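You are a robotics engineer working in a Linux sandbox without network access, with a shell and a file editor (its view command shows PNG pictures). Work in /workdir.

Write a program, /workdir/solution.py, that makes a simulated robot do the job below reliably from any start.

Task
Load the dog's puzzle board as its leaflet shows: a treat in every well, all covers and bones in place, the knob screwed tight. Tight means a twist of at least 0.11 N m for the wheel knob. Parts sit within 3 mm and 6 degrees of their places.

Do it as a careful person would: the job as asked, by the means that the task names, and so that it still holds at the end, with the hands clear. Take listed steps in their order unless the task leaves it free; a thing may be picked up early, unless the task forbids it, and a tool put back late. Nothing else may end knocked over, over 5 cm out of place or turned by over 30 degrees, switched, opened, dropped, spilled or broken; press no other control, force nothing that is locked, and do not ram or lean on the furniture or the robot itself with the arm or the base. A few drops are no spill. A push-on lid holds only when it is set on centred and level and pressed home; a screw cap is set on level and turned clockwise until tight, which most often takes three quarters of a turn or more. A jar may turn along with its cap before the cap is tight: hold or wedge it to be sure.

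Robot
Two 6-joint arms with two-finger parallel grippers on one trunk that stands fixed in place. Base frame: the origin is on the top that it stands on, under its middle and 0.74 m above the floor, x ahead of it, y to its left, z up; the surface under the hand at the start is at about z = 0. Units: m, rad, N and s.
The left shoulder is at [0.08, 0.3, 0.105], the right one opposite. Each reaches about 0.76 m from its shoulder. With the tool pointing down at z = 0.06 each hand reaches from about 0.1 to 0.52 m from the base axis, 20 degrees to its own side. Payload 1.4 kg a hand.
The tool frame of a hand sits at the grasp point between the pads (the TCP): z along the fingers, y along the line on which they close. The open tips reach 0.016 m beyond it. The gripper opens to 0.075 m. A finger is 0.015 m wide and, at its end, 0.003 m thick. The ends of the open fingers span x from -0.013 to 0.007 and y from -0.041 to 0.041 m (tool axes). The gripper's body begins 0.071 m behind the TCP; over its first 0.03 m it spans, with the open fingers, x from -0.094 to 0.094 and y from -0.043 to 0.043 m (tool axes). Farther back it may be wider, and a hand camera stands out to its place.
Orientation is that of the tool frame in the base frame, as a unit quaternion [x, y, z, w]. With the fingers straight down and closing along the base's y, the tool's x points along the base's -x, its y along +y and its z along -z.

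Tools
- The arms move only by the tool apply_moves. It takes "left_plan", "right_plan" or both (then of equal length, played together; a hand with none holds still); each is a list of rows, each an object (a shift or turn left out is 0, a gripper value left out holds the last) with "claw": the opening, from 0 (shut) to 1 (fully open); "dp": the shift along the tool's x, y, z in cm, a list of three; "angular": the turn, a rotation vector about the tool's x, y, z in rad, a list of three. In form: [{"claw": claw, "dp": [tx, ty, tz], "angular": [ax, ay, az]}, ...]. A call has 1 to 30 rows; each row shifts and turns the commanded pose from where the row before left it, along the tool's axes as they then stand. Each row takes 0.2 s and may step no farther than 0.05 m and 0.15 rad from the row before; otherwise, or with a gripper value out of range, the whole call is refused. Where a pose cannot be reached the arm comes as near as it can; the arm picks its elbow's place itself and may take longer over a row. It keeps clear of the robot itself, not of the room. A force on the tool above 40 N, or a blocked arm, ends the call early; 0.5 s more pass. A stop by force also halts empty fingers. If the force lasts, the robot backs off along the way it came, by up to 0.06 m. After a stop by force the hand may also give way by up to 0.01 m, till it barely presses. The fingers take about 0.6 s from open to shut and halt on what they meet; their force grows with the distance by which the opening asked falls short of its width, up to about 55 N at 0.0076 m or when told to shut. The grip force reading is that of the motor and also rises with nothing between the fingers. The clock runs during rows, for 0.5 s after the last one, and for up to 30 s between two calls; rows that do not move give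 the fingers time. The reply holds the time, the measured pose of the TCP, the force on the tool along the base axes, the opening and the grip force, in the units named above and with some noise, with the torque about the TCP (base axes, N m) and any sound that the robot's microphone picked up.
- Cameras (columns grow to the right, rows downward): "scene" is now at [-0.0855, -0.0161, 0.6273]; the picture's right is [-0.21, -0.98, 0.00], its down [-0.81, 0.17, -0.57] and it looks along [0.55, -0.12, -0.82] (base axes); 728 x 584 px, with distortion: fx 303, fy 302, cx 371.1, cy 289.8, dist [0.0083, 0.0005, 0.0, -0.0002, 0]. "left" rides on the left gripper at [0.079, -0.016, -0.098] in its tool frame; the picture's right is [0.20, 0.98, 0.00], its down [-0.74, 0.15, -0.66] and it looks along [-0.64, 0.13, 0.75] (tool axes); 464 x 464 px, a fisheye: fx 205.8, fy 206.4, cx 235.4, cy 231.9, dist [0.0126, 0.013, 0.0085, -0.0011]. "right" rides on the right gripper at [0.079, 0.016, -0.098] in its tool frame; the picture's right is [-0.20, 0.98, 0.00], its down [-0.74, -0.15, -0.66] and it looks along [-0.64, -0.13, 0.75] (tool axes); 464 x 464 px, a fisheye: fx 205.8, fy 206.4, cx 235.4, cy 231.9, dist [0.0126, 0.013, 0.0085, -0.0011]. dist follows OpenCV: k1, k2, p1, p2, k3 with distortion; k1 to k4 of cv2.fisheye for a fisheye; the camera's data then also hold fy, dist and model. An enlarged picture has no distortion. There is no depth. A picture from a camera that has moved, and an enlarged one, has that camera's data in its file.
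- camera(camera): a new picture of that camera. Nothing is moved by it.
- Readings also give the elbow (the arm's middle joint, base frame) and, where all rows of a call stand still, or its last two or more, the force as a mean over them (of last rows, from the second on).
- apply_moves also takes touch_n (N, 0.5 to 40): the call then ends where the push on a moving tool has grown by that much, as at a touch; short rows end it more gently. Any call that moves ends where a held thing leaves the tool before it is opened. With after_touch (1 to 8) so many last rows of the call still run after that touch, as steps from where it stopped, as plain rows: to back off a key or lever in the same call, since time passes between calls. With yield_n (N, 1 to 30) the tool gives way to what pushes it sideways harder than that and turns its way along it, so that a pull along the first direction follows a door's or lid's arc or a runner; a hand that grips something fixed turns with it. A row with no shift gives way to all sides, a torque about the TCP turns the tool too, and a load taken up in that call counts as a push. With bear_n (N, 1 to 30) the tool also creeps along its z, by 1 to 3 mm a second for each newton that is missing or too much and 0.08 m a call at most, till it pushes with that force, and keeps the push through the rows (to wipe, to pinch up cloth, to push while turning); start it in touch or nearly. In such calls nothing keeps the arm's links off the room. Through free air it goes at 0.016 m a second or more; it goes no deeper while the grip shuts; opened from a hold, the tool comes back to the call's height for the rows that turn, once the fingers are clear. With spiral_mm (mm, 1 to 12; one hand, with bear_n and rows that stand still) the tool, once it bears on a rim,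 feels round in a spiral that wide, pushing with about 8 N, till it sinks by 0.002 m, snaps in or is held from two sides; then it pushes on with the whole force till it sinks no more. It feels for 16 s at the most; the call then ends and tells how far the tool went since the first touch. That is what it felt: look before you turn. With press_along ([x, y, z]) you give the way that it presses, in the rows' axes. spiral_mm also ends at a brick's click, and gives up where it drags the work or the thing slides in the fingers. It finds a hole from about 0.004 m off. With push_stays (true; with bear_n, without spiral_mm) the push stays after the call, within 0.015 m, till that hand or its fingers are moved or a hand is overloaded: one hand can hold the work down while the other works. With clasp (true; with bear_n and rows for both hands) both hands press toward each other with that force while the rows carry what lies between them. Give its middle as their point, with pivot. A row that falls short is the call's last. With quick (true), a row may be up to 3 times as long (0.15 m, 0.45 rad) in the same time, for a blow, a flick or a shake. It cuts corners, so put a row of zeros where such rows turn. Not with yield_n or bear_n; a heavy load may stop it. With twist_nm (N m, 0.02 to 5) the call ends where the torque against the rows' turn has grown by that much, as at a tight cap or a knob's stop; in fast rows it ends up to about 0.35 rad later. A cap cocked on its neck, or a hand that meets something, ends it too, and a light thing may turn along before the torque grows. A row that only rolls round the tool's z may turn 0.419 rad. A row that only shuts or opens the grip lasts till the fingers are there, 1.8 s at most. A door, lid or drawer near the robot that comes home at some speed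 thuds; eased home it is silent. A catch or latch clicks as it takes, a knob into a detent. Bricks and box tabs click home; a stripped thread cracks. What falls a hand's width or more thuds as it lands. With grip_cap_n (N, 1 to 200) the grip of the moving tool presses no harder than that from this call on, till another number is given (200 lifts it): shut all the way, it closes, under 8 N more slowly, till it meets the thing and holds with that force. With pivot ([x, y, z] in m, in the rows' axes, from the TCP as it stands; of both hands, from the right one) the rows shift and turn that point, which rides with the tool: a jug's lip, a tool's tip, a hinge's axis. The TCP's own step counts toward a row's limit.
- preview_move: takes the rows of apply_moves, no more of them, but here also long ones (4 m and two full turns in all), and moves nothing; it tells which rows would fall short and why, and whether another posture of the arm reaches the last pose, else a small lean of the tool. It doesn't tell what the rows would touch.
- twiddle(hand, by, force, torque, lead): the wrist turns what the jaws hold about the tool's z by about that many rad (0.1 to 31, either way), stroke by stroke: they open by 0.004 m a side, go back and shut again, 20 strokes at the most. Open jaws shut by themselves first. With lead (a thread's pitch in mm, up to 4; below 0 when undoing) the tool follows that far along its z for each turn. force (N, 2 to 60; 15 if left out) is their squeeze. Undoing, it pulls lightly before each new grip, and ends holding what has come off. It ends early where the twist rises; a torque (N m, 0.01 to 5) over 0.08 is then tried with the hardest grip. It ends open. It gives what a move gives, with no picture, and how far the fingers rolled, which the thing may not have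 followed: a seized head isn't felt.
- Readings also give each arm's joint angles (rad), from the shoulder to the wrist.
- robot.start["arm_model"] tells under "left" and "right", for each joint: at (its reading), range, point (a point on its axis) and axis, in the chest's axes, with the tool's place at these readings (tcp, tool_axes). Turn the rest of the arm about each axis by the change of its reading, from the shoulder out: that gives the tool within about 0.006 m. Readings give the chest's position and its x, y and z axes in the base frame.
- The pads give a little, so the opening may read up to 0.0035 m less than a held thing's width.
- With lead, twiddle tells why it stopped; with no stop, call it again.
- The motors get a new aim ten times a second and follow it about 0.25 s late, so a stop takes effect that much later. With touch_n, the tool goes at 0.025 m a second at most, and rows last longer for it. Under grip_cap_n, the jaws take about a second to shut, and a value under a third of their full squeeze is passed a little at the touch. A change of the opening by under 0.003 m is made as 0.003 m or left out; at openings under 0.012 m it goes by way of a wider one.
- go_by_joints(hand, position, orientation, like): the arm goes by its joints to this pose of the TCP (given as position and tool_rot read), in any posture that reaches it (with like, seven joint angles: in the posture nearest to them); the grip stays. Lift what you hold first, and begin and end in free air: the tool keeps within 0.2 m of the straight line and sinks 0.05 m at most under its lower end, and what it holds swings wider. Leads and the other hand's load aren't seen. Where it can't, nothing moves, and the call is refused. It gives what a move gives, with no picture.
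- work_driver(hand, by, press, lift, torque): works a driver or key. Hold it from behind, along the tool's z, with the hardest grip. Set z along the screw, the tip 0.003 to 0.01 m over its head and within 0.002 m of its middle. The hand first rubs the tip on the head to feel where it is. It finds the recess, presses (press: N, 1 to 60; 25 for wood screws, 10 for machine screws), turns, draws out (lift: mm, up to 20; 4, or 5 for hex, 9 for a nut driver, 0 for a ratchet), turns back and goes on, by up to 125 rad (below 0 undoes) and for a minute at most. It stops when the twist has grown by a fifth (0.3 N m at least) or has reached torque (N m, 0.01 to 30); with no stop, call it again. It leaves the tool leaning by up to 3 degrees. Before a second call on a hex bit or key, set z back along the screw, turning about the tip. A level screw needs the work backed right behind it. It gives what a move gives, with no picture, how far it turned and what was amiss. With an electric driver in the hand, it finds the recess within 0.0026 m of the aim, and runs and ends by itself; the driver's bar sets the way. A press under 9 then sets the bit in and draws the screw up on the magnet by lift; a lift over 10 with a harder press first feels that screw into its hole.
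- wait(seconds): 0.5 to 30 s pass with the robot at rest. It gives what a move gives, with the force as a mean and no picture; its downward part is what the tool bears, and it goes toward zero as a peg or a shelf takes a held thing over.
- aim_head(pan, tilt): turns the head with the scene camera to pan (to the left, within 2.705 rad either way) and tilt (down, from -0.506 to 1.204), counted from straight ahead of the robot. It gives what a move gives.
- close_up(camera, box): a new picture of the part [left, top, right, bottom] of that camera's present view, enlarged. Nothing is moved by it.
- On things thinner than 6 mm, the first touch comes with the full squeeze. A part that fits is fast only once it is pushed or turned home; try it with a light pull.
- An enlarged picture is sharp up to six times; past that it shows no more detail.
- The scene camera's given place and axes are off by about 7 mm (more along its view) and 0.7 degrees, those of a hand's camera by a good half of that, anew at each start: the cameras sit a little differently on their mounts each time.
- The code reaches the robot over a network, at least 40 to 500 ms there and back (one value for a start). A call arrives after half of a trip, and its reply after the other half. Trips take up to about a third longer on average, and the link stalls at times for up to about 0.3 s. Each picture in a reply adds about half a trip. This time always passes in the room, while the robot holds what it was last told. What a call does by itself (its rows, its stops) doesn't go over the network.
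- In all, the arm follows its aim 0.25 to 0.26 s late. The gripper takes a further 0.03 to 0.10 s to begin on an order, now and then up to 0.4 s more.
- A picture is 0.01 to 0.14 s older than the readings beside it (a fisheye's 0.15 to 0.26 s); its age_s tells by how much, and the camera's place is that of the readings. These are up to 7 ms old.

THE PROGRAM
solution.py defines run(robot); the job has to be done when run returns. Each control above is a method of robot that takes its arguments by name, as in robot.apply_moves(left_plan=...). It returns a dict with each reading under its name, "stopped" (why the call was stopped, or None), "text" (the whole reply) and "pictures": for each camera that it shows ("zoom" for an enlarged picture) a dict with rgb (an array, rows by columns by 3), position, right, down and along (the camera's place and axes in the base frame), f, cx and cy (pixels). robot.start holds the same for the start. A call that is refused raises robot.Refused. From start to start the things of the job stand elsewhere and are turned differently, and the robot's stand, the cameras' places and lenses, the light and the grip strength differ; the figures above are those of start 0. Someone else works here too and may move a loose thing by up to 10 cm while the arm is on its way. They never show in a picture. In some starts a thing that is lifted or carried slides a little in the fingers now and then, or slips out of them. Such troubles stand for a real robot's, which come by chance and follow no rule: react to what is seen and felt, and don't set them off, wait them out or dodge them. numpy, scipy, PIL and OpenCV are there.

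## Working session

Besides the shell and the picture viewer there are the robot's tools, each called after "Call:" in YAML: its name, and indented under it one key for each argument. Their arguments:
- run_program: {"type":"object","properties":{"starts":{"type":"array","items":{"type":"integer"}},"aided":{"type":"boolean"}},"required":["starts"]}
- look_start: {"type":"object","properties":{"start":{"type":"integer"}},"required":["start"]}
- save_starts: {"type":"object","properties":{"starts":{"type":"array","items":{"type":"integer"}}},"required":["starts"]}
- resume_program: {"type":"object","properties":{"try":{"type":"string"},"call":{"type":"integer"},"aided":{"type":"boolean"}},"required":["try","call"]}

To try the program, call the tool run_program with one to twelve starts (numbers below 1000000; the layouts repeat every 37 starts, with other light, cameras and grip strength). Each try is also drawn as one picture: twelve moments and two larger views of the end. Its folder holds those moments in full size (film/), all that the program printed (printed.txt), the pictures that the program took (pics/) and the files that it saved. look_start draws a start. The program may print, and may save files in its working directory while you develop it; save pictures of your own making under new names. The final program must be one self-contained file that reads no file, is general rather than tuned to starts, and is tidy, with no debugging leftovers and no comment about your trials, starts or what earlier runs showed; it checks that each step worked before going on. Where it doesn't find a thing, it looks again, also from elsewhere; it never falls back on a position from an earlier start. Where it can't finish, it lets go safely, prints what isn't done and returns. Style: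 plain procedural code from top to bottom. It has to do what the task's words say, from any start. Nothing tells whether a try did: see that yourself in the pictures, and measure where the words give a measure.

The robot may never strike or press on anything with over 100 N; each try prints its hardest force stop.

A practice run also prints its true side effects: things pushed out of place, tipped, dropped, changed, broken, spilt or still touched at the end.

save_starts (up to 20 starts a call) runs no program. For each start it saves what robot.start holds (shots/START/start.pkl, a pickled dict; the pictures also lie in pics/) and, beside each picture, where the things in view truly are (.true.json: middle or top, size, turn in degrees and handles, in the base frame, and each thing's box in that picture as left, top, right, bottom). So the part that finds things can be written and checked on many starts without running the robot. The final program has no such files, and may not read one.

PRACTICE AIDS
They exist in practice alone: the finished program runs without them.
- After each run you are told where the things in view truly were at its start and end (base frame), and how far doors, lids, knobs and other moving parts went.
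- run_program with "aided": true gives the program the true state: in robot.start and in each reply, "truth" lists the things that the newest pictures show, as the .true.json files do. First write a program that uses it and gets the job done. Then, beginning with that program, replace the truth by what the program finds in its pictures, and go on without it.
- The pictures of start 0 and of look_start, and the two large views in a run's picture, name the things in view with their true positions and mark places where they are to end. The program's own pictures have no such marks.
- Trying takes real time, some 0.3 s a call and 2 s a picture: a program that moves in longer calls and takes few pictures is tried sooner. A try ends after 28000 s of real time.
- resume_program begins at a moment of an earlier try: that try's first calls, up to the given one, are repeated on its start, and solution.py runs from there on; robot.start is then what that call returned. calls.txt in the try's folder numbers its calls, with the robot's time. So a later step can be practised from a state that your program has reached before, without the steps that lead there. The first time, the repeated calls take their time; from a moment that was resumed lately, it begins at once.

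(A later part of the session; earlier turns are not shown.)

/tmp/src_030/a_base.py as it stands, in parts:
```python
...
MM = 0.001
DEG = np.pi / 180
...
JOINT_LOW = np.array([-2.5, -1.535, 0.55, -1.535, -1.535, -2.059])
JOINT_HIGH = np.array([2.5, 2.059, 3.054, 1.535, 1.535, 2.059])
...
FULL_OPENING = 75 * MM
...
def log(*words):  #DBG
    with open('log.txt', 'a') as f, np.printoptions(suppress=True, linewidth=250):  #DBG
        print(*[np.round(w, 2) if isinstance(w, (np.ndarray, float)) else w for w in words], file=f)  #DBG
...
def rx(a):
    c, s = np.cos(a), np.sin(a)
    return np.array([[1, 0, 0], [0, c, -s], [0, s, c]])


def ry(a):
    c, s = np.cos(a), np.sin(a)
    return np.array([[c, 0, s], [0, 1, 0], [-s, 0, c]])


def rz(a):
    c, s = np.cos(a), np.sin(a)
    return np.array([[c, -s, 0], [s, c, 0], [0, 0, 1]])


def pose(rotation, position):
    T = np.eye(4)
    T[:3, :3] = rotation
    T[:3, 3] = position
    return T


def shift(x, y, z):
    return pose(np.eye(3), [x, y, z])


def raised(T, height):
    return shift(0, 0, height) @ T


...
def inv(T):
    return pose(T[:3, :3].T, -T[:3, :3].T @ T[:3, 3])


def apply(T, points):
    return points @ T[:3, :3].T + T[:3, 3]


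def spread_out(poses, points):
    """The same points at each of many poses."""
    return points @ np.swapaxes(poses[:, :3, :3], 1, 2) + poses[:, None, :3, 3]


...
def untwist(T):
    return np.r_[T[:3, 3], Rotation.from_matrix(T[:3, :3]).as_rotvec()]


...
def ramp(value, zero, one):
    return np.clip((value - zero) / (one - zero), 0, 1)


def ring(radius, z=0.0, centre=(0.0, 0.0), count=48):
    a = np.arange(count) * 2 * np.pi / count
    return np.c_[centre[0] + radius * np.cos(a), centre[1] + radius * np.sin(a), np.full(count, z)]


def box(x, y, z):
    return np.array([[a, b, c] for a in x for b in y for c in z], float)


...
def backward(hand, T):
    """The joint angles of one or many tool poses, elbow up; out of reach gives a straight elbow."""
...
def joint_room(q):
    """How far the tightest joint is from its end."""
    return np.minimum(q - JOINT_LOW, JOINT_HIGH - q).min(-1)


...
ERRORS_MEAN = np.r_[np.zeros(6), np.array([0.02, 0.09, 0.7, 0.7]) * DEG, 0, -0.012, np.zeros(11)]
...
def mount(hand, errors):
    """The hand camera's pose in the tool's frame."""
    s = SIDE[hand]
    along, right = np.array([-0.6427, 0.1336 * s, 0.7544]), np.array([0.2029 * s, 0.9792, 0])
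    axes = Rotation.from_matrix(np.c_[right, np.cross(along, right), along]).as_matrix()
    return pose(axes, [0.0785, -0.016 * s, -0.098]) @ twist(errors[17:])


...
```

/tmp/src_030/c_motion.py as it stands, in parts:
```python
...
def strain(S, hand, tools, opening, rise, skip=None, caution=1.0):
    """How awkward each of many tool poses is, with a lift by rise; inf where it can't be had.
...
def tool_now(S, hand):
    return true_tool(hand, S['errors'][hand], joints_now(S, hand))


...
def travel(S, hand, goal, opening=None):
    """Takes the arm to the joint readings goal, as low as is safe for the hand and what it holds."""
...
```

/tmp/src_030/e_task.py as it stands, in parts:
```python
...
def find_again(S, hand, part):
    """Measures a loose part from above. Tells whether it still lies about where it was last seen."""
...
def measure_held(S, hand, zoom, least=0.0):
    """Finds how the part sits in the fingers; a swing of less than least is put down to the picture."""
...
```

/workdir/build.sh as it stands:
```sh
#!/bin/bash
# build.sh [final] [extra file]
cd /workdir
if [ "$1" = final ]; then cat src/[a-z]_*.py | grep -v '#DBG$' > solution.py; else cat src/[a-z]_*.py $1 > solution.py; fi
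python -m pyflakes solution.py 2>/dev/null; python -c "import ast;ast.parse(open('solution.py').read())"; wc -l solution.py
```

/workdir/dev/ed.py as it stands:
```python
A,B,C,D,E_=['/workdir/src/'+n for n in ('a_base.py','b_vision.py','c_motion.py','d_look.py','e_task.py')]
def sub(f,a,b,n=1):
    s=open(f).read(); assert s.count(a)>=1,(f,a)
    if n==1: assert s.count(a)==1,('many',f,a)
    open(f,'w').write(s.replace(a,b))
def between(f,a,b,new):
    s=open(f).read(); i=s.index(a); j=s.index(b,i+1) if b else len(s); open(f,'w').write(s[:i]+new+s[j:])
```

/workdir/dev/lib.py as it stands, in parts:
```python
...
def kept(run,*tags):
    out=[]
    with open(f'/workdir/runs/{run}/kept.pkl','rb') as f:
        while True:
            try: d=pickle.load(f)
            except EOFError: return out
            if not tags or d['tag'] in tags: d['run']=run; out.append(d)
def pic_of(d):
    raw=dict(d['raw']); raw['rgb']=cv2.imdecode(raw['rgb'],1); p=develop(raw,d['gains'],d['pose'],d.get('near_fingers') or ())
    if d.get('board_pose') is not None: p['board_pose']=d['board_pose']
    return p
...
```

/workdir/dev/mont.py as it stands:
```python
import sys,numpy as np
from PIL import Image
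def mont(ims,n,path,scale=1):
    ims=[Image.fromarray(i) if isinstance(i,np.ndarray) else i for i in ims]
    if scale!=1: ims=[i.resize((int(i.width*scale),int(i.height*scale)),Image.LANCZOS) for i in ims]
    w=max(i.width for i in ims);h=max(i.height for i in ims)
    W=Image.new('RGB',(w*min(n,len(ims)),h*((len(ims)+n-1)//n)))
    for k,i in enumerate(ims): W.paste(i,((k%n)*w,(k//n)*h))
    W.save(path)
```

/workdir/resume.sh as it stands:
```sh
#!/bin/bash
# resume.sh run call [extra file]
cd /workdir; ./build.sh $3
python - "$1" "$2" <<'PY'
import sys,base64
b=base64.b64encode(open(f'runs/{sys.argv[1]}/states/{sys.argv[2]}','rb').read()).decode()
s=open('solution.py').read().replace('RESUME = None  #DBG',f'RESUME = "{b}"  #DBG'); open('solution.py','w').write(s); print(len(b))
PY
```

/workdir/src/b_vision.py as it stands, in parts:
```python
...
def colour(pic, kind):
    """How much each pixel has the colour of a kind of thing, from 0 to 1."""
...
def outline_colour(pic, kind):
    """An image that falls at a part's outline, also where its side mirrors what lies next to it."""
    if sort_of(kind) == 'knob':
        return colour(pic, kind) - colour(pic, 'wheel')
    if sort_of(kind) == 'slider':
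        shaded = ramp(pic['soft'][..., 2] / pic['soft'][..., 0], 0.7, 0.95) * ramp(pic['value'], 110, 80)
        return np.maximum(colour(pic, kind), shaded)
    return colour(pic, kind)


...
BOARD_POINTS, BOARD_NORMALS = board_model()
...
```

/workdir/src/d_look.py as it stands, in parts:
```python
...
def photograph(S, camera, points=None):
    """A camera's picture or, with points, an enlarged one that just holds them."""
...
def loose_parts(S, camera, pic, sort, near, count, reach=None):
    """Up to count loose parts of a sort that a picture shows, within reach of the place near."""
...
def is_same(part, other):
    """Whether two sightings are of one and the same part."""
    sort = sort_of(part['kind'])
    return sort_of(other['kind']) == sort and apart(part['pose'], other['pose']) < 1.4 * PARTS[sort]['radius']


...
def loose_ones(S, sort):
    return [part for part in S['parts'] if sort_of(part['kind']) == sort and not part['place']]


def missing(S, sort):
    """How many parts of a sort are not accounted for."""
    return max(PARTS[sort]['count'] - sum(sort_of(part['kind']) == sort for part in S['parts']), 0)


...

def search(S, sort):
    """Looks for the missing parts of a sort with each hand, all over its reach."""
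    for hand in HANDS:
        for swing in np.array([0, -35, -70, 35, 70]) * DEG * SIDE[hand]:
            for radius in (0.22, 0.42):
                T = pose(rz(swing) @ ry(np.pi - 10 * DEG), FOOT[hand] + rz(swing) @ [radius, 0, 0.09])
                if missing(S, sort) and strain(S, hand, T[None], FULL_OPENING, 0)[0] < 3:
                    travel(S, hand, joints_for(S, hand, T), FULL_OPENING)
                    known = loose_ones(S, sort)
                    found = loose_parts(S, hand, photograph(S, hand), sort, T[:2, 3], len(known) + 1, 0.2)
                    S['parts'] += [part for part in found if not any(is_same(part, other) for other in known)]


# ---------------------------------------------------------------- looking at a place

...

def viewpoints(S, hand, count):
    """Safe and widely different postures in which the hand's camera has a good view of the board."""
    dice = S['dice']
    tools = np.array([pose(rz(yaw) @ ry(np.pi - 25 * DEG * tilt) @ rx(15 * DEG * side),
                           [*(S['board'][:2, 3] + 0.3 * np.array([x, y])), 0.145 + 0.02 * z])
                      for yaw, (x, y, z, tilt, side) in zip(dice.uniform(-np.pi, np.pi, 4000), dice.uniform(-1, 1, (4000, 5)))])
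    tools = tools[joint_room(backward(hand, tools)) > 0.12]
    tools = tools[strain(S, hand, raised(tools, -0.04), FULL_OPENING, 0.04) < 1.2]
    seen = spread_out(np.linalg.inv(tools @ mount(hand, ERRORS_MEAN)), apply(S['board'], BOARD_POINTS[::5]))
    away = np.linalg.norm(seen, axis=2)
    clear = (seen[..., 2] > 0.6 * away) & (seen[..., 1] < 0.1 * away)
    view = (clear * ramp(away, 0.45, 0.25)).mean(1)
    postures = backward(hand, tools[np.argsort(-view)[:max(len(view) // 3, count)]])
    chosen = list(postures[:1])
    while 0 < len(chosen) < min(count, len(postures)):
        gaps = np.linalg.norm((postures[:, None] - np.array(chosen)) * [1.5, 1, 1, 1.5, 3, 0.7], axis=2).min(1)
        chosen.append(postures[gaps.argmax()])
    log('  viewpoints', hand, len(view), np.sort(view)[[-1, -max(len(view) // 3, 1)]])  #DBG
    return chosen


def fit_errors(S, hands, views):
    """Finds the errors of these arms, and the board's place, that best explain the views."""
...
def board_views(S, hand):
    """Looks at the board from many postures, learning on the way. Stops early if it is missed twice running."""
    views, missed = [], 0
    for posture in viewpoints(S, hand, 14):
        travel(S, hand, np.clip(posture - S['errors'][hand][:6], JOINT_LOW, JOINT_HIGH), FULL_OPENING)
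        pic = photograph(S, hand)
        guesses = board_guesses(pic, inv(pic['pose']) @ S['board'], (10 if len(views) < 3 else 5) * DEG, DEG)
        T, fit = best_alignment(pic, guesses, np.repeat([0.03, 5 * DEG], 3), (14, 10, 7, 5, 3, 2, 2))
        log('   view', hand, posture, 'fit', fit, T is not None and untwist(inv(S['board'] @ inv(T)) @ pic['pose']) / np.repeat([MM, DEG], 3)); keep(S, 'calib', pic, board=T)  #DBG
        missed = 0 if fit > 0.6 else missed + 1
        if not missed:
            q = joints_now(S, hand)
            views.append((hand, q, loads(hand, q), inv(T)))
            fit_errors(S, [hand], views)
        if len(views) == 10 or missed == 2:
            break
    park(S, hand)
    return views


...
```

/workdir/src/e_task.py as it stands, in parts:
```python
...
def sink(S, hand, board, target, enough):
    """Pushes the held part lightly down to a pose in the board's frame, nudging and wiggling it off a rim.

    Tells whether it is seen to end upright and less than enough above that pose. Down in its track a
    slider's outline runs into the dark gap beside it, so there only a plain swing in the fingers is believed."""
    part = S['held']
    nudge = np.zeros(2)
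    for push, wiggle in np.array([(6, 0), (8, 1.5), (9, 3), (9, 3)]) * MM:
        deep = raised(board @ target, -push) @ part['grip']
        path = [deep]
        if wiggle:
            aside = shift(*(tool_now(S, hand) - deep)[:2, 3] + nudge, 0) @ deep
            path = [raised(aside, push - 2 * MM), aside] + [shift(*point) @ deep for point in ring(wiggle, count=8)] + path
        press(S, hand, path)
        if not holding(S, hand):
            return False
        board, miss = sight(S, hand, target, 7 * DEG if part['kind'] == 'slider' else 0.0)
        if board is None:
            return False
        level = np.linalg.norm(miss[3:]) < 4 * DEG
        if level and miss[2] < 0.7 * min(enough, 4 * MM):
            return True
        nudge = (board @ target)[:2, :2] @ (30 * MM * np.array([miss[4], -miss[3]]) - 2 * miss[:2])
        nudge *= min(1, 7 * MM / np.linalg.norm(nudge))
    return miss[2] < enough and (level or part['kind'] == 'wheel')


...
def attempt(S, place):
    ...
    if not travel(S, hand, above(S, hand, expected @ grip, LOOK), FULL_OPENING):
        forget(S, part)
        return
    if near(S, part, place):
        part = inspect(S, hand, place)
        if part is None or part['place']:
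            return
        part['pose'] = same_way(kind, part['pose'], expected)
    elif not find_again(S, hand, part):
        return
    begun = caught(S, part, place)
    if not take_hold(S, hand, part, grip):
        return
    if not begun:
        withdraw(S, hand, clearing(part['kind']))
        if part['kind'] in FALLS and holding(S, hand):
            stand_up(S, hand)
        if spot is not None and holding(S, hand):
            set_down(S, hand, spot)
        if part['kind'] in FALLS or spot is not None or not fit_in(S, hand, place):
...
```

```bash
cd /workdir && cat > dev/sink_stats.py <<'EOF'
import sys,re,glob,numpy as np
np.set_printoptions(linewidth=200,suppress=True,precision=1)
from collections import defaultdict
st=defaultdict(list)
for pat in sys.argv[2:]:
  for f in sorted(glob.glob(f'/workdir/runs/{pat}/log.txt')):
    L=open(f).read().split('\n'); kind=None; last=None; i=0; seq=[]
    for i,l in enumerate(L):
        m=re.match(r'(\w+)( \d)? time',l)
        if m or 'STUCK' in l or 'slid ' in l or 'stroke' in l or 'check' in l:
            if seq: st[kind].append((f.split('/')[-2],last0,seq,'STUCK' in l)); seq=[]
            if m: kind=m.group(1); pressed=False
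            pressed=False
        if l.startswith('     miss'):
            v=np.array(l.split('[')[1].split(']')[0].split(),float)
            if pressed:
                if not seq: last0=last
                seq.append(v)
            last=v; pressed=False
        if 'pressed' in l: pressed=True
for k,v in st.items():
    n=[len(s[2]) for s in v]
    print(k,len(v),'presses',np.bincount(n),'stuck',sum(s[3] for s in v))
for r,a,seq,stuck in st[sys.argv[1]]:
    if len(seq)>1: print(r,a,'STUCK'*stuck); [print('       ',s) for s in seq]
d=np.array([s[2][0]-s[1] for s in st[sys.argv[1]]]); print('drift mean',d.mean(0),'std',d.std(0))
EOF
python dev/sink_stats.py slider "018*" "023*" "030*"
```

```text
wheel 35 presses [ 0 21 11  0  3] stuck 0
knob 34 presses [ 0 33  1] stuck 0
cup 68 presses [ 0 62  3  0  3] stuck 2
slider 80 presses [ 0 53  4  1 22] stuck 17
bone 61 presses [ 0 58  3] stuck 0
018_start1 [-0.4 -0.1  0.1  0.2  0.2  0. ] STUCK
        [ 1.5  0.2  9.8  0.7 -0.4  0.3]
        [ 1.2  0.7  7.7  2.  -0.6  1.1]
        [ 0.8  0.7  7.8  3.5 -0.5  1.5]
        [ 0.4  0.7  7.9  4.  -1.   1.4]
018_start1 [ 0.   0.1 -0.4 -0.2 -0.4 -0.2] 
        [-0.1  0.4  7.8  1.1  0.5 -1.7]
        [-0.4 -0.8  0.8 -0.1  0.7 -1. ]
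018_start1 [ 0.1  0.1  0.4 -0.1 -0.   0.1] STUCK
        [-0.8  3.   5.4 -0.2 -0.3 -0. ]
        [ 0.5 -0.3  2.8 -2.1 -0.4  0.2]
        [ 0.3 -1.8  2.2  4.6 -0.1  0.4]
        [-0.4 -3.2  3.2  4.  -0.4  0. ]
018_start1 [ 0.4 -0.3  1.4 -0.6 -0.1 -0. ] STUCK
        [-0.8 -1.3  4.5 -3.7  0.1  0. ]
        [-0.1 -0.8  4.9 -3.5 -0.   0.3]
        [-0.8 -1.9  6.  -5.2 -0.3  0.3]
        [-0.8  0.2  6.8 -5.8 -0.6  0.3]
018_start12 [ 0.1 -0.1  1.1  0.2  0.   0.1] 
        [ 0.6 -1.4  5.1  0.  -1.2 -1.3]
        [-0.1  1.9  3.8  3.8 -1.5  0.8]
        [ 0.9 -3.1  2.6 -4.2 -1.5  0.6]
        [-0.6 -0.1  3.4 -3.2 -1.1  0.8]
018_start13 [0.  0.1 0.7 0.1 0.1 0.1] 
        [-0.9 -0.4  4.1 -0.8 -0.   0.1]
        [-1.   0.5  2.6  0.1  0.6  0.4]
        [-0.9  1.2  1.9  1.6  0.9  0.4]
018_start2 [-0.3 -0.2 -0.1  0.1 -0.1  0.1] STUCK
        [ 0.5  1.1  3.1  1.6 -0.2 -0.1]
        [ 0.4 -0.5  3.5  1.   0.2 -0.1]
        [ 0.1 -0.3  5.6 -3.8  0.1  0.1]
        [ 0.   0.3  5.6 -1.3  0.1 -0.1]
018_start2 [ 0.  -0.2 -0.5  1.4 -0.1  0.2] 
        [0.5 1.6 3.6 1.6 0.3 0.1]
        [ 0.2  0.9  4.2  1.6 -0.  -0.1]
        [-0.1  0.4  5.2  2.  -0.2 -0.1]
        [-1.  -1.5  3.1 -1.3 -0.4 -0. ]
018_start7 [-0.4 -0.6  0.9 -0.1  0.   0. ] STUCK
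        [ 0.6 -0.2  3.1 -0.2  0.5  0.1]
        [ 0.5 -0.4  3.2 -0.9  0.5  0.4]
        [ 0.2 -0.5  3.8 -1.   0.6  0.6]
        [-0.  -0.6  4.4 -0.7  0.9  0.7]
018_start7 [-0.1  0.4  0.6  0.1  0.3 -0. ] STUCK
        [ 0.2  0.   3.8 -1.6  0.3  0. ]
        [-0.3  0.8  3.5 -1.3  0.6 -0.3]
        [ 0.2  0.3  3.9 -1.4  0.5  0.2]
        [-0.4 -0.1  6.  -1.1  0.5 -0.1]
018_start7 [ 0.1 -0.5 -0.2 -0.1 -0.3 -0.1] 
        [ 0.2 -1.4  3.5 -1.3  0.1  0.3]
        [-0.2  0.9  3.1  0.   0.9  0.3]
        [-0.2  1.   3.  -0.4  0.7  0.3]
        [-1.2  2.   2.3  1.4  0.8  0.5]
018_start7 [-0.6 -0.2  0.2  0.1  0.1 -0.1] 
        [-1.1 -1.6  6.4 -1.7  0.3  0.8]
        [-1.2 -1.2  0.  -1.4  0.6  0.9]
018_start8 [ 0.2  0.4  0.7 -0.1 -0.1 -0.1] STUCK
        [ 0.5  5.2  4.7 -3.9 -0.8 -0.7]
        [-0.6  4.4  4.8 -4.2 -1.   0.4]
        [-0.5  3.9  4.9 -3.6 -1.   0.5]
        [-0.   1.8  8.5 -4.2 -0.8  0.3]
023_start1 [-0.1 -0.1  0.1  0.2 -0.1  0.1] 
        [-0.1  0.5  4.   0.1  0.   0.1]
        [-0.9  0.9  1.2  0.7  0.8  0.2]
023_start10 [-0.2 -0.1  1.  -0.1  0.4 -0.3] STUCK
        [-0.7  1.1  5.   0.2 -0.5  0. ]
        [-0.8  1.   4.5 -0.7 -0.9  0. ]
        [-0.8  1.1  4.4 -0.6 -0.7  0. ]
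        [-0.8  1.1  4.4 -0.5 -0.4  0.2]
023_start13 [ 0.5  0.   0.1 -0.1 -0.   0.1] 
        [0.6 1.2 5.7 0.1 0.2 0.1]
        [0.1 1.4 5.6 0.4 0.5 0.1]
        [-1.4  0.7  3.9 -0.1  0.4  0.3]
        [-1.3  0.8 -0.   0.3  0.5  0. ]
023_start15 [ 0.3 -0.1  0.  -0.  -0.3 -0.1] STUCK
        [ 0.8  0.8  7.6  0.7  0.6 -0.2]
        [-1.3  3.4  7.3  1.5  1.3 -0.3]
        [-1.5  3.4  6.5  1.6  0.9  0.1]
        [-1.4  3.8  5.9  1.9  1.2  0.3]
023_start15 [-0.4  0.   0.8  0.2  1.4 -0.3] STUCK
        [-4.2  0.2  8.1  1.1  0.3  0.1]
        [-3.   0.3  7.4  1.3  1.1  0.4]
        [-3.2  2.5  7.3  1.9  1.2  0.4]
        [-3.6  3.3  7.6  1.9  1.   0.3]
023_start17 [-0.3 -0.1  0.2  0.2  0.2  0.1] STUCK
        [-3.   2.9  9.6  0.9  0.7  0. ]
        [-2.1  3.5  6.4  1.7  1.2  0.1]
        [-1.3  4.   5.8  2.   1.   0.1]
        [-0.8  4.1  5.7  1.8  0.9  0.1]
023_start18 [ 0.2 -0.  -0.2 -0.1  0.  -0.1] STUCK
        [-0.7 -1.   8.8 -0.4  0.9 -0. ]
        [-1.7 -1.6  7.7 -0.5  1.3 -0. ]
        [-2.1 -2.8  6.  -1.1  1.3 -0.1]
        [-2.1 -2.6  6.  -1.4  1.3  0.1]
030_start39 [-0.  -0.4  0.2 -0.5 -0.5  0.3] STUCK
        [-2.9  0.5  6.8  0.1  1.7 -0.2]
        [-3.4  1.4  7.1  0.4  1.8 -0.7]
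        [-6.2  2.5  6.3  1.1  2.3 -0.2]
        [-4.1  2.1  6.4  1.   2.   0.1]
030_start40 [ 0.1 -0.6 -0.4 -0.2  0.1  0.1] STUCK
        [-0.  -0.8  8.4 -0.2  1.  -0.3]
        [-0.8 -1.8  6.2 -0.7  1.5  0.1]
        [-0.8 -1.6  6.1 -0.7  1.4  0.3]
        [-0.5 -1.4  5.9 -0.7  1.4  0.6]
030_start40 [ 0.1 -0.2 -0.6 -0.9  0.6 -0.2] STUCK
        [ 0.3  1.5  7.9 -0.5  0.2 -0.5]
        [-0.5  1.4  7.6 -0.5  1.1 -0.4]
        [-0.9  0.9  7.2 -0.1  1.7 -0.7]
        [-1.   1.1  7.  -0.   1.8  0. ]
030_start41 [ 0.5  0.3  1.2 -0.   0.  -0. ] 
        [-0.6  0.5  6.  -0.2  0.6  0. ]
        [-0.4  1.9  5.8  0.2  0.3  0.1]
        [-1.1  1.9  4.5 -0.1  0.6 -0.5]
        [-0.5 -1.6 -2.5 -0.6  0.5 -0.3]
030_start53 [ 0.2  0.1 -0.1 -0.3 -0.1  0.2] STUCK
        [ 2.7 -0.7  7.2 -0.4 -1.5  0.3]
        [ 5.4 -0.3  6.7 -0.4 -2.5 -0. ]
        [ 3.6  0.4  6.2 -0.5 -2.3  0.2]
        [ 4.   0.1  8.4 -0.  -1.9  0.3]
030_start55 [ 0.3 -0.4  0.6 -0.5 -0.1  0.1] STUCK
        [-2.7  0.9  9.9 -0.6  0.7 -0.1]
        [-2.1  0.9  6.1 -0.1  1.1  0. ]
        [-1.6  0.9  5.4  0.1  1.3  0.1]
        [-1.5  0.8  5.2 -0.1  1.1  0.2]
030_start56 [ 0.4  0.2 -0.1 -0.   0.1 -0.2] 
        [-0.3 -0.8  6.2 -0.  -0.2 -0.2]
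        [ 1.2 -1.   0.1 -0.5 -0.8 -0.2]
drift mean [-0.1  0.3  2.9  0.   0.  -0. ] std [0.9 1.2 2.6 0.8 0.6 0.3]
```

```bash
cd /workdir/dev; cat > slider_eval2.py <<'EOF'
from lib import *
import lib
def variant(w):
    def oc(pic, kind):
        shaded = ramp(pic['soft'][..., 2] / pic['soft'][..., 0], 0.7, 0.95) * ramp(pic['value'], 110, 80)
        return np.maximum(colour(pic, kind), w*shaded)
    lib.outline_colour=oc
W=(1,0.6,0.35,0)
rows=[]
for r in (39,40,41,44,45,48,49,51,53,55,56):
    last=None
    for d in kept(f'030_start{r}','held','near'):
        if d['kind']!='slider': continue
        if d['tag']=='near': last=None; continue
        h=(inv(d['board_pose'])@d['T'])[2,3]
        was=last
        if h>1.5*MM and d['fit']>0.9 and (last is None or first<3): 
            first=0 if last is None else first+1
            last=inv(d['T'])@d['tool']
        if was is None: continue
        p=pic_of(d); out=[]
        k=d['tool']@inv(was)
        for w in W:
            variant(w)
            S=dict(held=dict(kind='slider',grip=was,pose=d['prior'])); lib.tool_now=lambda S,h: d['tool']
            got={}; lib.keep=lambda S,tag,pic,**m: got.update(m)
            measure_held(S,d['hand'],p)
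            out.append(np.r_[got['fit'],untwist(inv(k)@got['T'])/np.repeat([MM,DEG],3)])
        rows.append((((inv(d['board_pose'])@k)[2,3])/MM,np.array(out)))
z=np.array([r[0] for r in rows]); O=np.array([r[1] for r in rows])
for name,m in (('hover',z>1.5),('rim',(z<=1.5)&(z>-2.5)),('down',z<=-2.5)):
    print(name,m.sum())
    for i,w in enumerate(W): print('  ',w,'fit mean/min',O[m,i,0].mean().round(2),O[m,i,0].min().round(2),'rms',np.sqrt((O[m,i,1:]**2).mean(0)),'z mean',O[m,i,3].mean().round(2))
EOF
python slider_eval2.py
```

```text
hover 56
   1 fit mean/min 0.97 0.74 rms [0.54 0.26 0.36 0.54 0.7  0.24] z mean 0.07
   0.6 fit mean/min 0.97 0.82 rms [0.63 0.3  0.38 0.64 0.72 0.26] z mean -0.0
   0.35 fit mean/min 0.96 0.76 rms [0.63 0.33 0.39 0.58 0.69 0.27] z mean -0.03
   0 fit mean/min 0.95 0.78 rms [0.68 0.4  0.56 0.55 0.63 0.3 ] z mean -0.12
rim 28
   1 fit mean/min 0.93 0.76 rms [1.03 0.22 0.71 0.82 0.87 0.69] z mean 0.56
   0.6 fit mean/min 0.93 0.82 rms [1.12 0.29 0.7  0.89 0.94 0.65] z mean 0.5
   0.35 fit mean/min 0.93 0.82 rms [1.12 0.29 0.7  0.89 0.92 0.65] z mean 0.5
   0 fit mean/min 0.9 0.72 rms [1.09 0.36 0.7  0.71 0.71 0.65] z mean 0.48
down 22
   1 fit mean/min 0.8 0.49 rms [0.66 1.47 1.77 2.   0.36 0.26] z mean 0.81
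   0.6 fit mean/min 0.82 0.61 rms [0.7  1.14 1.26 2.39 0.53 0.29] z mean 0.73
   0.35 fit mean/min 0.81 0.63 rms [0.73 1.14 0.89 1.95 0.71 0.29] z mean 0.4
   0 fit mean/min 0.73 0.49 rms [0.94 1.36 0.9  3.57 1.5  0.58] z mean -0.03
```

```bash
cd /workdir && python - <<'EOF'
import sys; sys.path.insert(0,'dev')
from ed import *
sub(B,"return np.maximum(colour(pic, kind), shaded)","return np.maximum(colour(pic, kind), 0.6 * shaded)")
sub(E_,"""            aside = shift(*(tool_now(S, hand) - deep)[:2, 3] + nudge, 0) @ deep
            path = [raised(aside, push - 2 * MM), aside] + [shift(*point) @ deep for point in ring(wiggle, count=8)] + path
""","""            x, y, z = (tool_now(S, hand) - deep)[:3, 3]
            aside = shift(x + nudge[0], y + nudge[1], 0) @ deep
            circle = [shift(*point) @ aside for point in ring(wiggle, count=8)]
            path = [raised(tool_now(S, hand), 4 * MM), raised(aside, z + 6 * MM), aside] + circle + path
""")
sub(E_,'''"""Pushes the held part lightly down to a pose in the board's frame, nudging and wiggling it off a rim.''',
'''"""Pushes the held part lightly down to a pose in the board's frame; off a rim it is lifted, nudged and wiggled.''')
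# viewpoints for any points
between(D,"def viewpoints(S, hand, count):","    chosen = list(postures[:1])",'''def viewpoints(S, hand, points, count):
    """Safe and widely different postures in which the hand's camera has a good view of some points, the best first."""
    dice = S['dice']
    tools = np.array([pose(rz(yaw) @ ry(np.pi - 25 * DEG * tilt) @ rx(15 * DEG * side),
                           [*(points.mean(0)[:2] + 0.3 * np.array([x, y])), 0.145 + 0.02 * z])
                      for yaw, (x, y, z, tilt, side) in zip(dice.uniform(-np.pi, np.pi, 4000), dice.uniform(-1, 1, (4000, 5)))])
    tools = tools[joint_room(backward(hand, tools)) > 0.12]
    tools = tools[strain(S, hand, raised(tools, -0.04), FULL_OPENING, 0.04) < 1.2]
    seen = spread_out(np.linalg.inv(tools @ mount(hand, ERRORS_MEAN)), points)
    away = np.linalg.norm(seen, axis=2)
    clear = (seen[..., 2] > 0.6 * away) & (seen[..., 1] < 0.1 * away)
    view = (clear * ramp(away, 0.45, 0.25 if count > 1 else 0.15)).mean(1)
    postures = backward(hand, tools[np.argsort(-view)[:max(len(view) // 3, count)]])
''')
EOF
sed -n '/^def viewpoints/,/^def fit_errors/p' src/d_look.py; grep -h viewpoints runs/030*/log.txt | head -30
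```

```text
def viewpoints(S, hand, points, count):
    """Safe and widely different postures in which the hand's camera has a good view of some points, the best first."""
    dice = S['dice']
    tools = np.array([pose(rz(yaw) @ ry(np.pi - 25 * DEG * tilt) @ rx(15 * DEG * side),
                           [*(points.mean(0)[:2] + 0.3 * np.array([x, y])), 0.145 + 0.02 * z])
                      for yaw, (x, y, z, tilt, side) in zip(dice.uniform(-np.pi, np.pi, 4000), dice.uniform(-1, 1, (4000, 5)))])
    tools = tools[joint_room(backward(hand, tools)) > 0.12]
    tools = tools[strain(S, hand, raised(tools, -0.04), FULL_OPENING, 0.04) < 1.2]
    seen = spread_out(np.linalg.inv(tools @ mount(hand, ERRORS_MEAN)), points)
    away = np.linalg.norm(seen, axis=2)
    clear = (seen[..., 2] > 0.6 * away) & (seen[..., 1] < 0.1 * away)
    view = (clear * ramp(away, 0.45, 0.25 if count > 1 else 0.15)).mean(1)
    postures = backward(hand, tools[np.argsort(-view)[:max(len(view) // 3, count)]])
    chosen = list(postures[:1])
    while 0 < len(chosen) < min(count, len(postures)):
        gaps = np.linalg.norm((postures[:, None] - np.array(chosen)) * [1.5, 1, 1, 1.5, 3, 0.7], axis=2).min(1)
        chosen.append(postures[gaps.argmax()])
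    log('  viewpoints', hand, len(view), np.sort(view)[[-1, -max(len(view) // 3, 1)]])  #DBG
    return chosen


def fit_errors(S, hands, views):
  viewpoints left 458 [0.94 0.57]
  viewpoints right 328 [0.88 0.56]
  viewpoints left 398 [0.93 0.53]
  viewpoints right 443 [0.95 0.54]
  viewpoints left 562 [0.93 0.49]
  viewpoints right 109 [0.75 0.3 ]
  viewpoints left 347 [0.92 0.51]
  viewpoints right 456 [0.94 0.51]
  viewpoints left 319 [0.9  0.39]
  viewpoints right 490 [0.91 0.54]
  viewpoints left 391 [0.9  0.47]
  viewpoints right 442 [0.91 0.57]
  viewpoints left 288 [0.9  0.44]
  viewpoints right 469 [0.91 0.54]
  viewpoints left 457 [0.9  0.54]
  viewpoints right 350 [0.91 0.5 ]
  viewpoints left 562 [0.93 0.49]
  viewpoints right 124 [0.89 0.31]
  viewpoints left 461 [0.9  0.56]
  viewpoints right 374 [0.93 0.55]
  viewpoints left 424 [0.9  0.51]
  viewpoints right 388 [0.91 0.56]
  viewpoints left 326 [0.91 0.47]
  viewpoints right 472 [0.91 0.5 ]
```

```bash
cd /workdir && python - <<'EOF'
import sys; sys.path.insert(0,'dev')
from ed import *
sub(D,"ramp(away, 0.45, 0.25 if count > 1 else 0.15)","ramp(away, 0.45, 0.25)")
sub(D,"for posture in viewpoints(S, hand, 14):","for posture in viewpoints(S, hand, apply(S['board'], BOARD_POINTS[::5]), 14):")
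sub(D,"""        travel(S, hand, np.clip(posture - S['errors'][hand][:6], JOINT_LOW, JOINT_HIGH), FULL_OPENING)
        pic = photograph(S, hand)
""","""        pic = view_from(S, hand, posture)
""")
between(D,"def search(S, sort):","# ---------------------------------------------------------------- looking at a place","@@VIEW@@")
s=open(D).read()
a=s.index("def viewpoints("); b=s.index("def fit_errors(")
vp=s[a:b]; s=s[:a]+s[b:]
s=s.replace("@@VIEW@@",vp+'''def view_from(S, hand, posture):
    """Takes an arm to a posture and gives its camera's picture."""
    travel(S, hand, np.clip(posture - S['errors'][hand][:6], JOINT_LOW, JOINT_HIGH), FULL_OPENING)
    return photograph(S, hand)


def search(S, sort):
    """Looks for the missing parts of a sort with the hands all over the table, first behind the arms' feet."""
    for x, y, _ in box((0.14, 0.3, 0.46), (0.36, -0.36, 0, 0.18, -0.18, 0.54, -0.54), [0]):
        hand = 'left' if y > 0 else 'right'
        for posture in viewpoints(S, hand, ring(0.07, 0, (x, y)), 1) if missing(S, sort) else []:
            known = loose_ones(S, sort)
            found = loose_parts(S, hand, view_from(S, hand, posture), sort, (x, y), len(known) + 1, 0.13)
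            log('   search', sort, hand, x, y, [part['pose'][:3, 3] / MM for part in found])  #DBG
            S['parts'] += [part for part in found if not any(is_same(part, other) for other in known)][:missing(S, sort)]


''')
open(D,'w').write(s)
sub(E_,"""    elif not find_again(S, hand, part):
        return
""","""    elif not find_again(S, hand, part):
        S['shunned'][hand].append(expected @ grip)
        return
""")
sub(D,"""    log('  viewpoints', hand, len(view), np.sort(view)[[-1, -max(len(view) // 3, 1)]])  #DBG
""","""    log('  viewpoints', hand, len(view), np.sort(view)[-1:])  #DBG
""")
EOF
grep -n "time" runs/030_start55/log.txt | tail -8; tail -30 runs/030_start55/log.txt | cut -c1-150; ./resume.sh 030_start55 575
```

```text
255:treat 7 time 368.9 call 225
277:audit time 400.8 call 246
303:wheel time 408.3 call 265
340:knob time 464.3 call 299
411:cup 1 time 815.3 call 424
438:cup 2 time 847.3 call 449
474:slider 1 time 896.5 call 483
568:slider 2 time 1033.8 call 575
     slid 54.66 of 54.36
      board 444 508 [ 0.26  1.33  0.41 -0.15 -0.13  0.07]
     covers 0.37 [ 0.09  0.99  0.22  0.23 -0.03 -0.54]
     check left slider 1 1.0 [0. 0. 0. 0. 0. 0.] vs [3.7, 8.3, 0.4, 2.7]
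slider 2 time 1033.8 call 575
  board from head 0.78
  survey board vs [1.3, 7.5, 0.0, 1.7] tray [335. 335.] 90.0
    spot slider scene [ 171. -356.] 0.0 fit 0.45 vs [12.2, 2.6, 0.4, 2.0]
        [ spot 249 ]
    spot slider on its side scene [ 171. -356.] 0.0 fit 0.32 vs [26.0, 2.9, 0.2, 91.9]
    spot slider on its end scene [ 171. -356.] 0.0 fit 0.36 vs [26.6, 2.0, -0.1, 91.9]
    spot bone scene [ 450.8 -161.6] 0.0 fit 1.0 vs [7.3, 11.3, -0.4, 2.0]
    spot bone scene [ 226.8 -248.4] 0.0 fit 0.99 vs [8.5, 4.1, 0.1, 1.8]
  walls (np.float64(-0.8), np.float64(0.5100000000000011))
  survey found {'treat': 7, 'wheel': 1, 'knob': 1, 'cup': 2, 'slider': 1, 'bone': 2}
     check scene slider 2 0.0 [-3.95  3.55  1.8   0.    0.    0.  ] vs [7.9, -45.6, 1.8, 2.7]
        [ check 252 ]
    travel right risk 11.44 height 0.06 in 0.5
      miss [ 0.78 -2.06  1.97] [-0.29 -0.05 -0.42  0.59  0.18  0.29]
      board 460 506 [ 0.18  0.3  -0.45 -0.11 -0.15 -0.06]
     check right slider 2 0.0 [-3.2  -4.28 -1.47 -0.    0.   -0.  ] vs [0.4, -46.8, -1.9, 2.6]
        [ check 253 ]
    travel left risk 4.74 height 0.06 in 0.0
      miss [1.66 2.13 2.19] [ 0.36 -0.42 -0.15 -0.43 -0.14  0.44]
    travel left risk 0.0 height 0.06 in 0.0
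      miss [-0.18 -1.11 -1.18] [ 0.19  0.32  0.02 -0.01  0.6  -0.03]
    travel left risk 0.0 height 0.06 in 0.0
      miss [ 0.71 -0.86  1.07] [ 0.2   0.18 -0.39  0.09  0.13 -0.06]
UNFINISHED ['slider 2', 'bone 1', 'bone 2'] no loose slider was found
END 1076.2 44.87
2267 solution.py
89736
```

Call:
resume_program:
  try: "030_start55"
  call: 575
  aided: true

```text
start 55: the program ran to its end; ended at 1277 s after 157 calls; force stops 0; side effects: none; picture: runs/031_start55/film.png
truly, at the start (base frame, m): puzzle board middle [0.31, 0.01, 0.033], turned -90.0 degrees; dog treat middle [0.346, 0.273, 0.01], turned -88.0 degrees; dog treat middle [0.393, 0.302, 0.01], turned -65.0 degrees; dog treat middle [0.392, 0.357, 0.01], turned -42.0 degrees; dog treat middle [0.343, 0.383, 0.01], turned -19.0 degrees; dog treat middle [0.297, 0.354, 0.01], turned 4.0 degrees; dog treat middle [0.298, 0.299, 0.01], turned 27.0 degrees; dog treat middle [0.345, 0.328, 0.01], turned 50.0 degrees; puzzle wheel middle [0.352, -0.288, 0.011], turned 0.0 degrees; hiding cup middle [0.089, 0.058, 0.021], turned -16.0 degrees; hiding cup middle [0.116, -0.016, 0.021], turned 85.0 degrees; puzzle slider middle [0.468, 0.058, 0.014], turned -130.0 degrees; locking bone middle [0.446, -0.174, 0.011], turned -91.0 degrees; locking bone middle [0.22, -0.252, 0.011], turned -178.0 degrees; wheel knob middle [0.113, -0.103, 0.011], turned 77.0 degrees; treat tray middle [0.345, 0.328, 0.005], turned -88.0 degrees
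truly, at the end (base frame, m): puzzle board middle [0.31, 0.01, 0.033], turned -90.0 degrees; puzzle wheel middle [0.31, 0.102, 0.044], turned -90.0 degrees; hiding cup middle [0.267, 0.001, 0.047], turned 5.0 degrees; hiding cup middle [0.352, 0.002, 0.047], turned 86.0 degrees; puzzle slider middle [0.337, -0.058, 0.04], turned -91.0 degrees; locking bone middle [0.284, -0.058, 0.037], turned -90.0 degrees; puzzle slider middle [0.337, -0.115, 0.04], turned -90.0 degrees; locking bone middle [0.283, -0.115, 0.037], turned -90.0 degrees; wheel knob middle [0.31, 0.102, 0.066], turned 75.0 degrees
```

```bash
cd /workdir && grep -v "settle\| board \|\[ spot\|\[ check\|^      miss" runs/031_start55/log.txt | cut -c1-170 | head -70
```

```text
slider 2 time 1033.8 call 575
    spot slider scene [ 168. -359.] 0.0 fit 0.46 vs [12.1, 2.8, 0.6, 2.0]
    spot slider on its side scene [ 168. -359.] 0.0 fit 0.35 vs [26.2, 2.8, -0.1, 92.2]
    spot slider on its end scene [ 168. -359.] 0.0 fit 0.37 vs [26.4, 2.2, 0.1, 91.9]
    spot bone scene [ 450.8 -161.6] 0.0 fit 1.0 vs [7.4, 11.3, -0.4, 2.0]
    spot bone scene [ 226.8 -248.4] 0.0 fit 0.99 vs [8.5, 4.2, 0.1, 1.8]
  walls (np.float64(-0.8), np.float64(0.5100000000000011))
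  survey found {'treat': 7, 'wheel': 1, 'knob': 1, 'cup': 2, 'slider': 1, 'bone': 2}
     check scene slider 2 0.0 [-3.95  3.55  1.8  -0.    0.   -0.  ] vs [7.9, -45.6, 1.8, 2.7]
    travel right risk 14.01 height 0.06 in 0.5
     check right slider 2 0.0 [-3.15 -4.31 -1.5  -0.   -0.   -0.  ] vs [0.6, -47.5, -2.1, 2.4]
  viewpoints left 324 [0.99]
    travel left risk 19.11 height 0.06 in 0.0
   search slider left 0.14 0.36 []
  viewpoints right 333 [0.84]
    travel right risk 9.88 height 0.06 in 0.5
    spot slider right [ 163. -361.] 0.0 fit 0.96 vs [13.1, 0.9, 1.5, 2.0]
   search slider right 0.14 -0.36 [array([ 163.11152238, -362.06502353,    1.53220153])]
  plan slider right 12.84 tilt 23.0 turn -20.0 from [ 163.11 -362.07    1.53] via [170.   0.   0.]
    travel right risk 24.39 height 0.06 in 0.5
    spot slider right [ 162.11 -363.07] 0.0 fit 1.0 vs [12.7, -0.6, 0.8, 1.9]
    near look 0.97 [ 0.66 -0.27 -0.58] vs [13.4, -0.8, 0.2, 2.1]
    gripped 16.0 16.5
    travel right risk 15.47 height 0.06 in 0.5
      held 0.97 [-0.03 -0.56  0.15 -0.2   0.03 -0.02]
slider 2 time 1105.9 call 607
  plan slider right 0.0 tilt 0.0 turn 90.0 from [170.25   0.32   0.  ] via False
    travel right risk 0.0 height 0.09 in 0.0
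    spot slider right [169.25  -0.68] 0.0 fit 1.0 vs [0.4, 4.2, 0.9, 2.1]
    near look 0.98 [ 0.47  0.24 -0.35] vs [0.9, 4.5, 0.6, 2.1]
    gripped 16.0 16.1
    travel right risk 0.0 height 0.12 in 0.0
      held 1.0 [-0.89 -0.49  0.33 -0.11 -0.05  0.14]
     miss [-1.69  0.53 17.17  0.34  0.45 -0.05]
      held 0.99 [ 0.66  0.3  -0.79 -0.02 -0.17 -0.03]
     miss [ 0.31 -0.53  0.4   0.14 -0.15  0.19]
      held 0.96 [ 0.01  0.03 -0.09  0.03  0.15  0.  ]
     miss [ 0.6   0.35  0.16 -0.09 -0.2  -0.03]
      held 0.96 [-0.15 -0.11  0.29  0.03 -0.49 -0.16]
     miss [-0.47  1.25  1.7   0.55 -0.21  0.12]
      held 0.99 [-0.   -0.13  0.19 -0.23  0.23  0.04]
     miss [-0.67 -0.22 -0.13 -0.23  0.04 -0.26]
      pressed [ 0.74  0.82 11.91] [1.9, 1.7, 7.1]
      held 0.97 [-0.09  0.35 -0.19 -0.47  0.27  0.47]
     miss [-0.47  0.8   6.48  0.26  0.75  0.08]
      pressed [0.71 0.89 7.7 ] [-1.1, 0.1, 5.6]
      held search
      held 0.88 [ 0.36 -0.18 -1.45  0.02 -1.84 -0.04]
     miss [-0.98  0.69  0.17  0.51  0.74  0.19]
      pressed [-2.75 -0.34  0.9 ] [-1.5, -1.7, 0.4]
      pressed [-2.65 -0.72  0.95] [-2.1, -0.6, 0.0]
      pressed [-2.07 -0.44  0.97] [-1.7, -0.2, 0.5]
      pressed [-1.67 -0.47  0.99] [-2.6, -0.4, 0.0]
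      pressed [-1.18 -0.3   0.45] [-5.3, -3.5, 0.0]
      pressed [-2.6  -0.4   0.62] [-2.5, -0.7, 0.9]
     slid 52.7 of 52.77
     covers 0.88 [-0.    1.64  0.   -0.    0.   -0.24]
     check right slider 2 1.0 [0. 0. 0. 0. 0. 0.] vs [5.4, 6.7, -0.4, 1.6]
bone 1 time 1193.7 call 670
  plan bone right 0.22 tilt 0.0 turn -0.0 from [ 453.36 -162.74   -0.39] via False
    travel right risk 0.0 height 0.06 in 0.0
    spot bone right [ 454.96 -166.74] 0.0 fit 1.0 vs [7.5, 10.6, 0.3, 1.9]
    near look 0.99 [ 0.59  0.01 -0.15] vs [8.1, 10.6, 0.1, 2.0]
    gripped 50.5 16.3
    travel right risk 0.0 height 0.09 in 0.0
      held 0.98 [-0.17 -0.59 -0.   -0.09  0.22 -0.41]
     miss [-0.95 -2.74 17.14 -0.31  0.23  0.25]
      held 0.97 [ 0.03  0.02 -0.1  -0.12  0.08 -0.04]
     miss [-0.54  0.08 -0.15  0.02  0.07 -0.18]
      pressed [0.67 0.47 6.34] [1.5, 1.2, 4.7]
```

```bash
cd /workdir && ./build.sh && rm -rf /tmp/src_032 && cp -r src /tmp/src_032 && cat dev/events.sh
```

```text
2267 solution.py
#!/bin/bash
# events.sh run
for d in /workdir/runs/$1_start*; do echo "== ${d##*/}: $(awk '/ time [0-9.]* call/{sub(/ time.*/,""); name=$0; n[name]++; if(n[name]==2) printf "%s", ""} /LOST|MOVED|STUCK|NOT SEATED|BLOCKED|NO GRIP|STOPPED|UNFINISHED|TEXT/{s=$0; gsub(/ +/," ",s); printf "\n   %s:%s", name, substr(s,1,'${2:-110}')} END{printf "\n   rounds:"; for(k in n) if(n[k]>1 && k!="audit") printf " %s x%d", k, n[k]}' $d/log.txt | uniq -c | sed 's/^ *1 //' )"; done
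```

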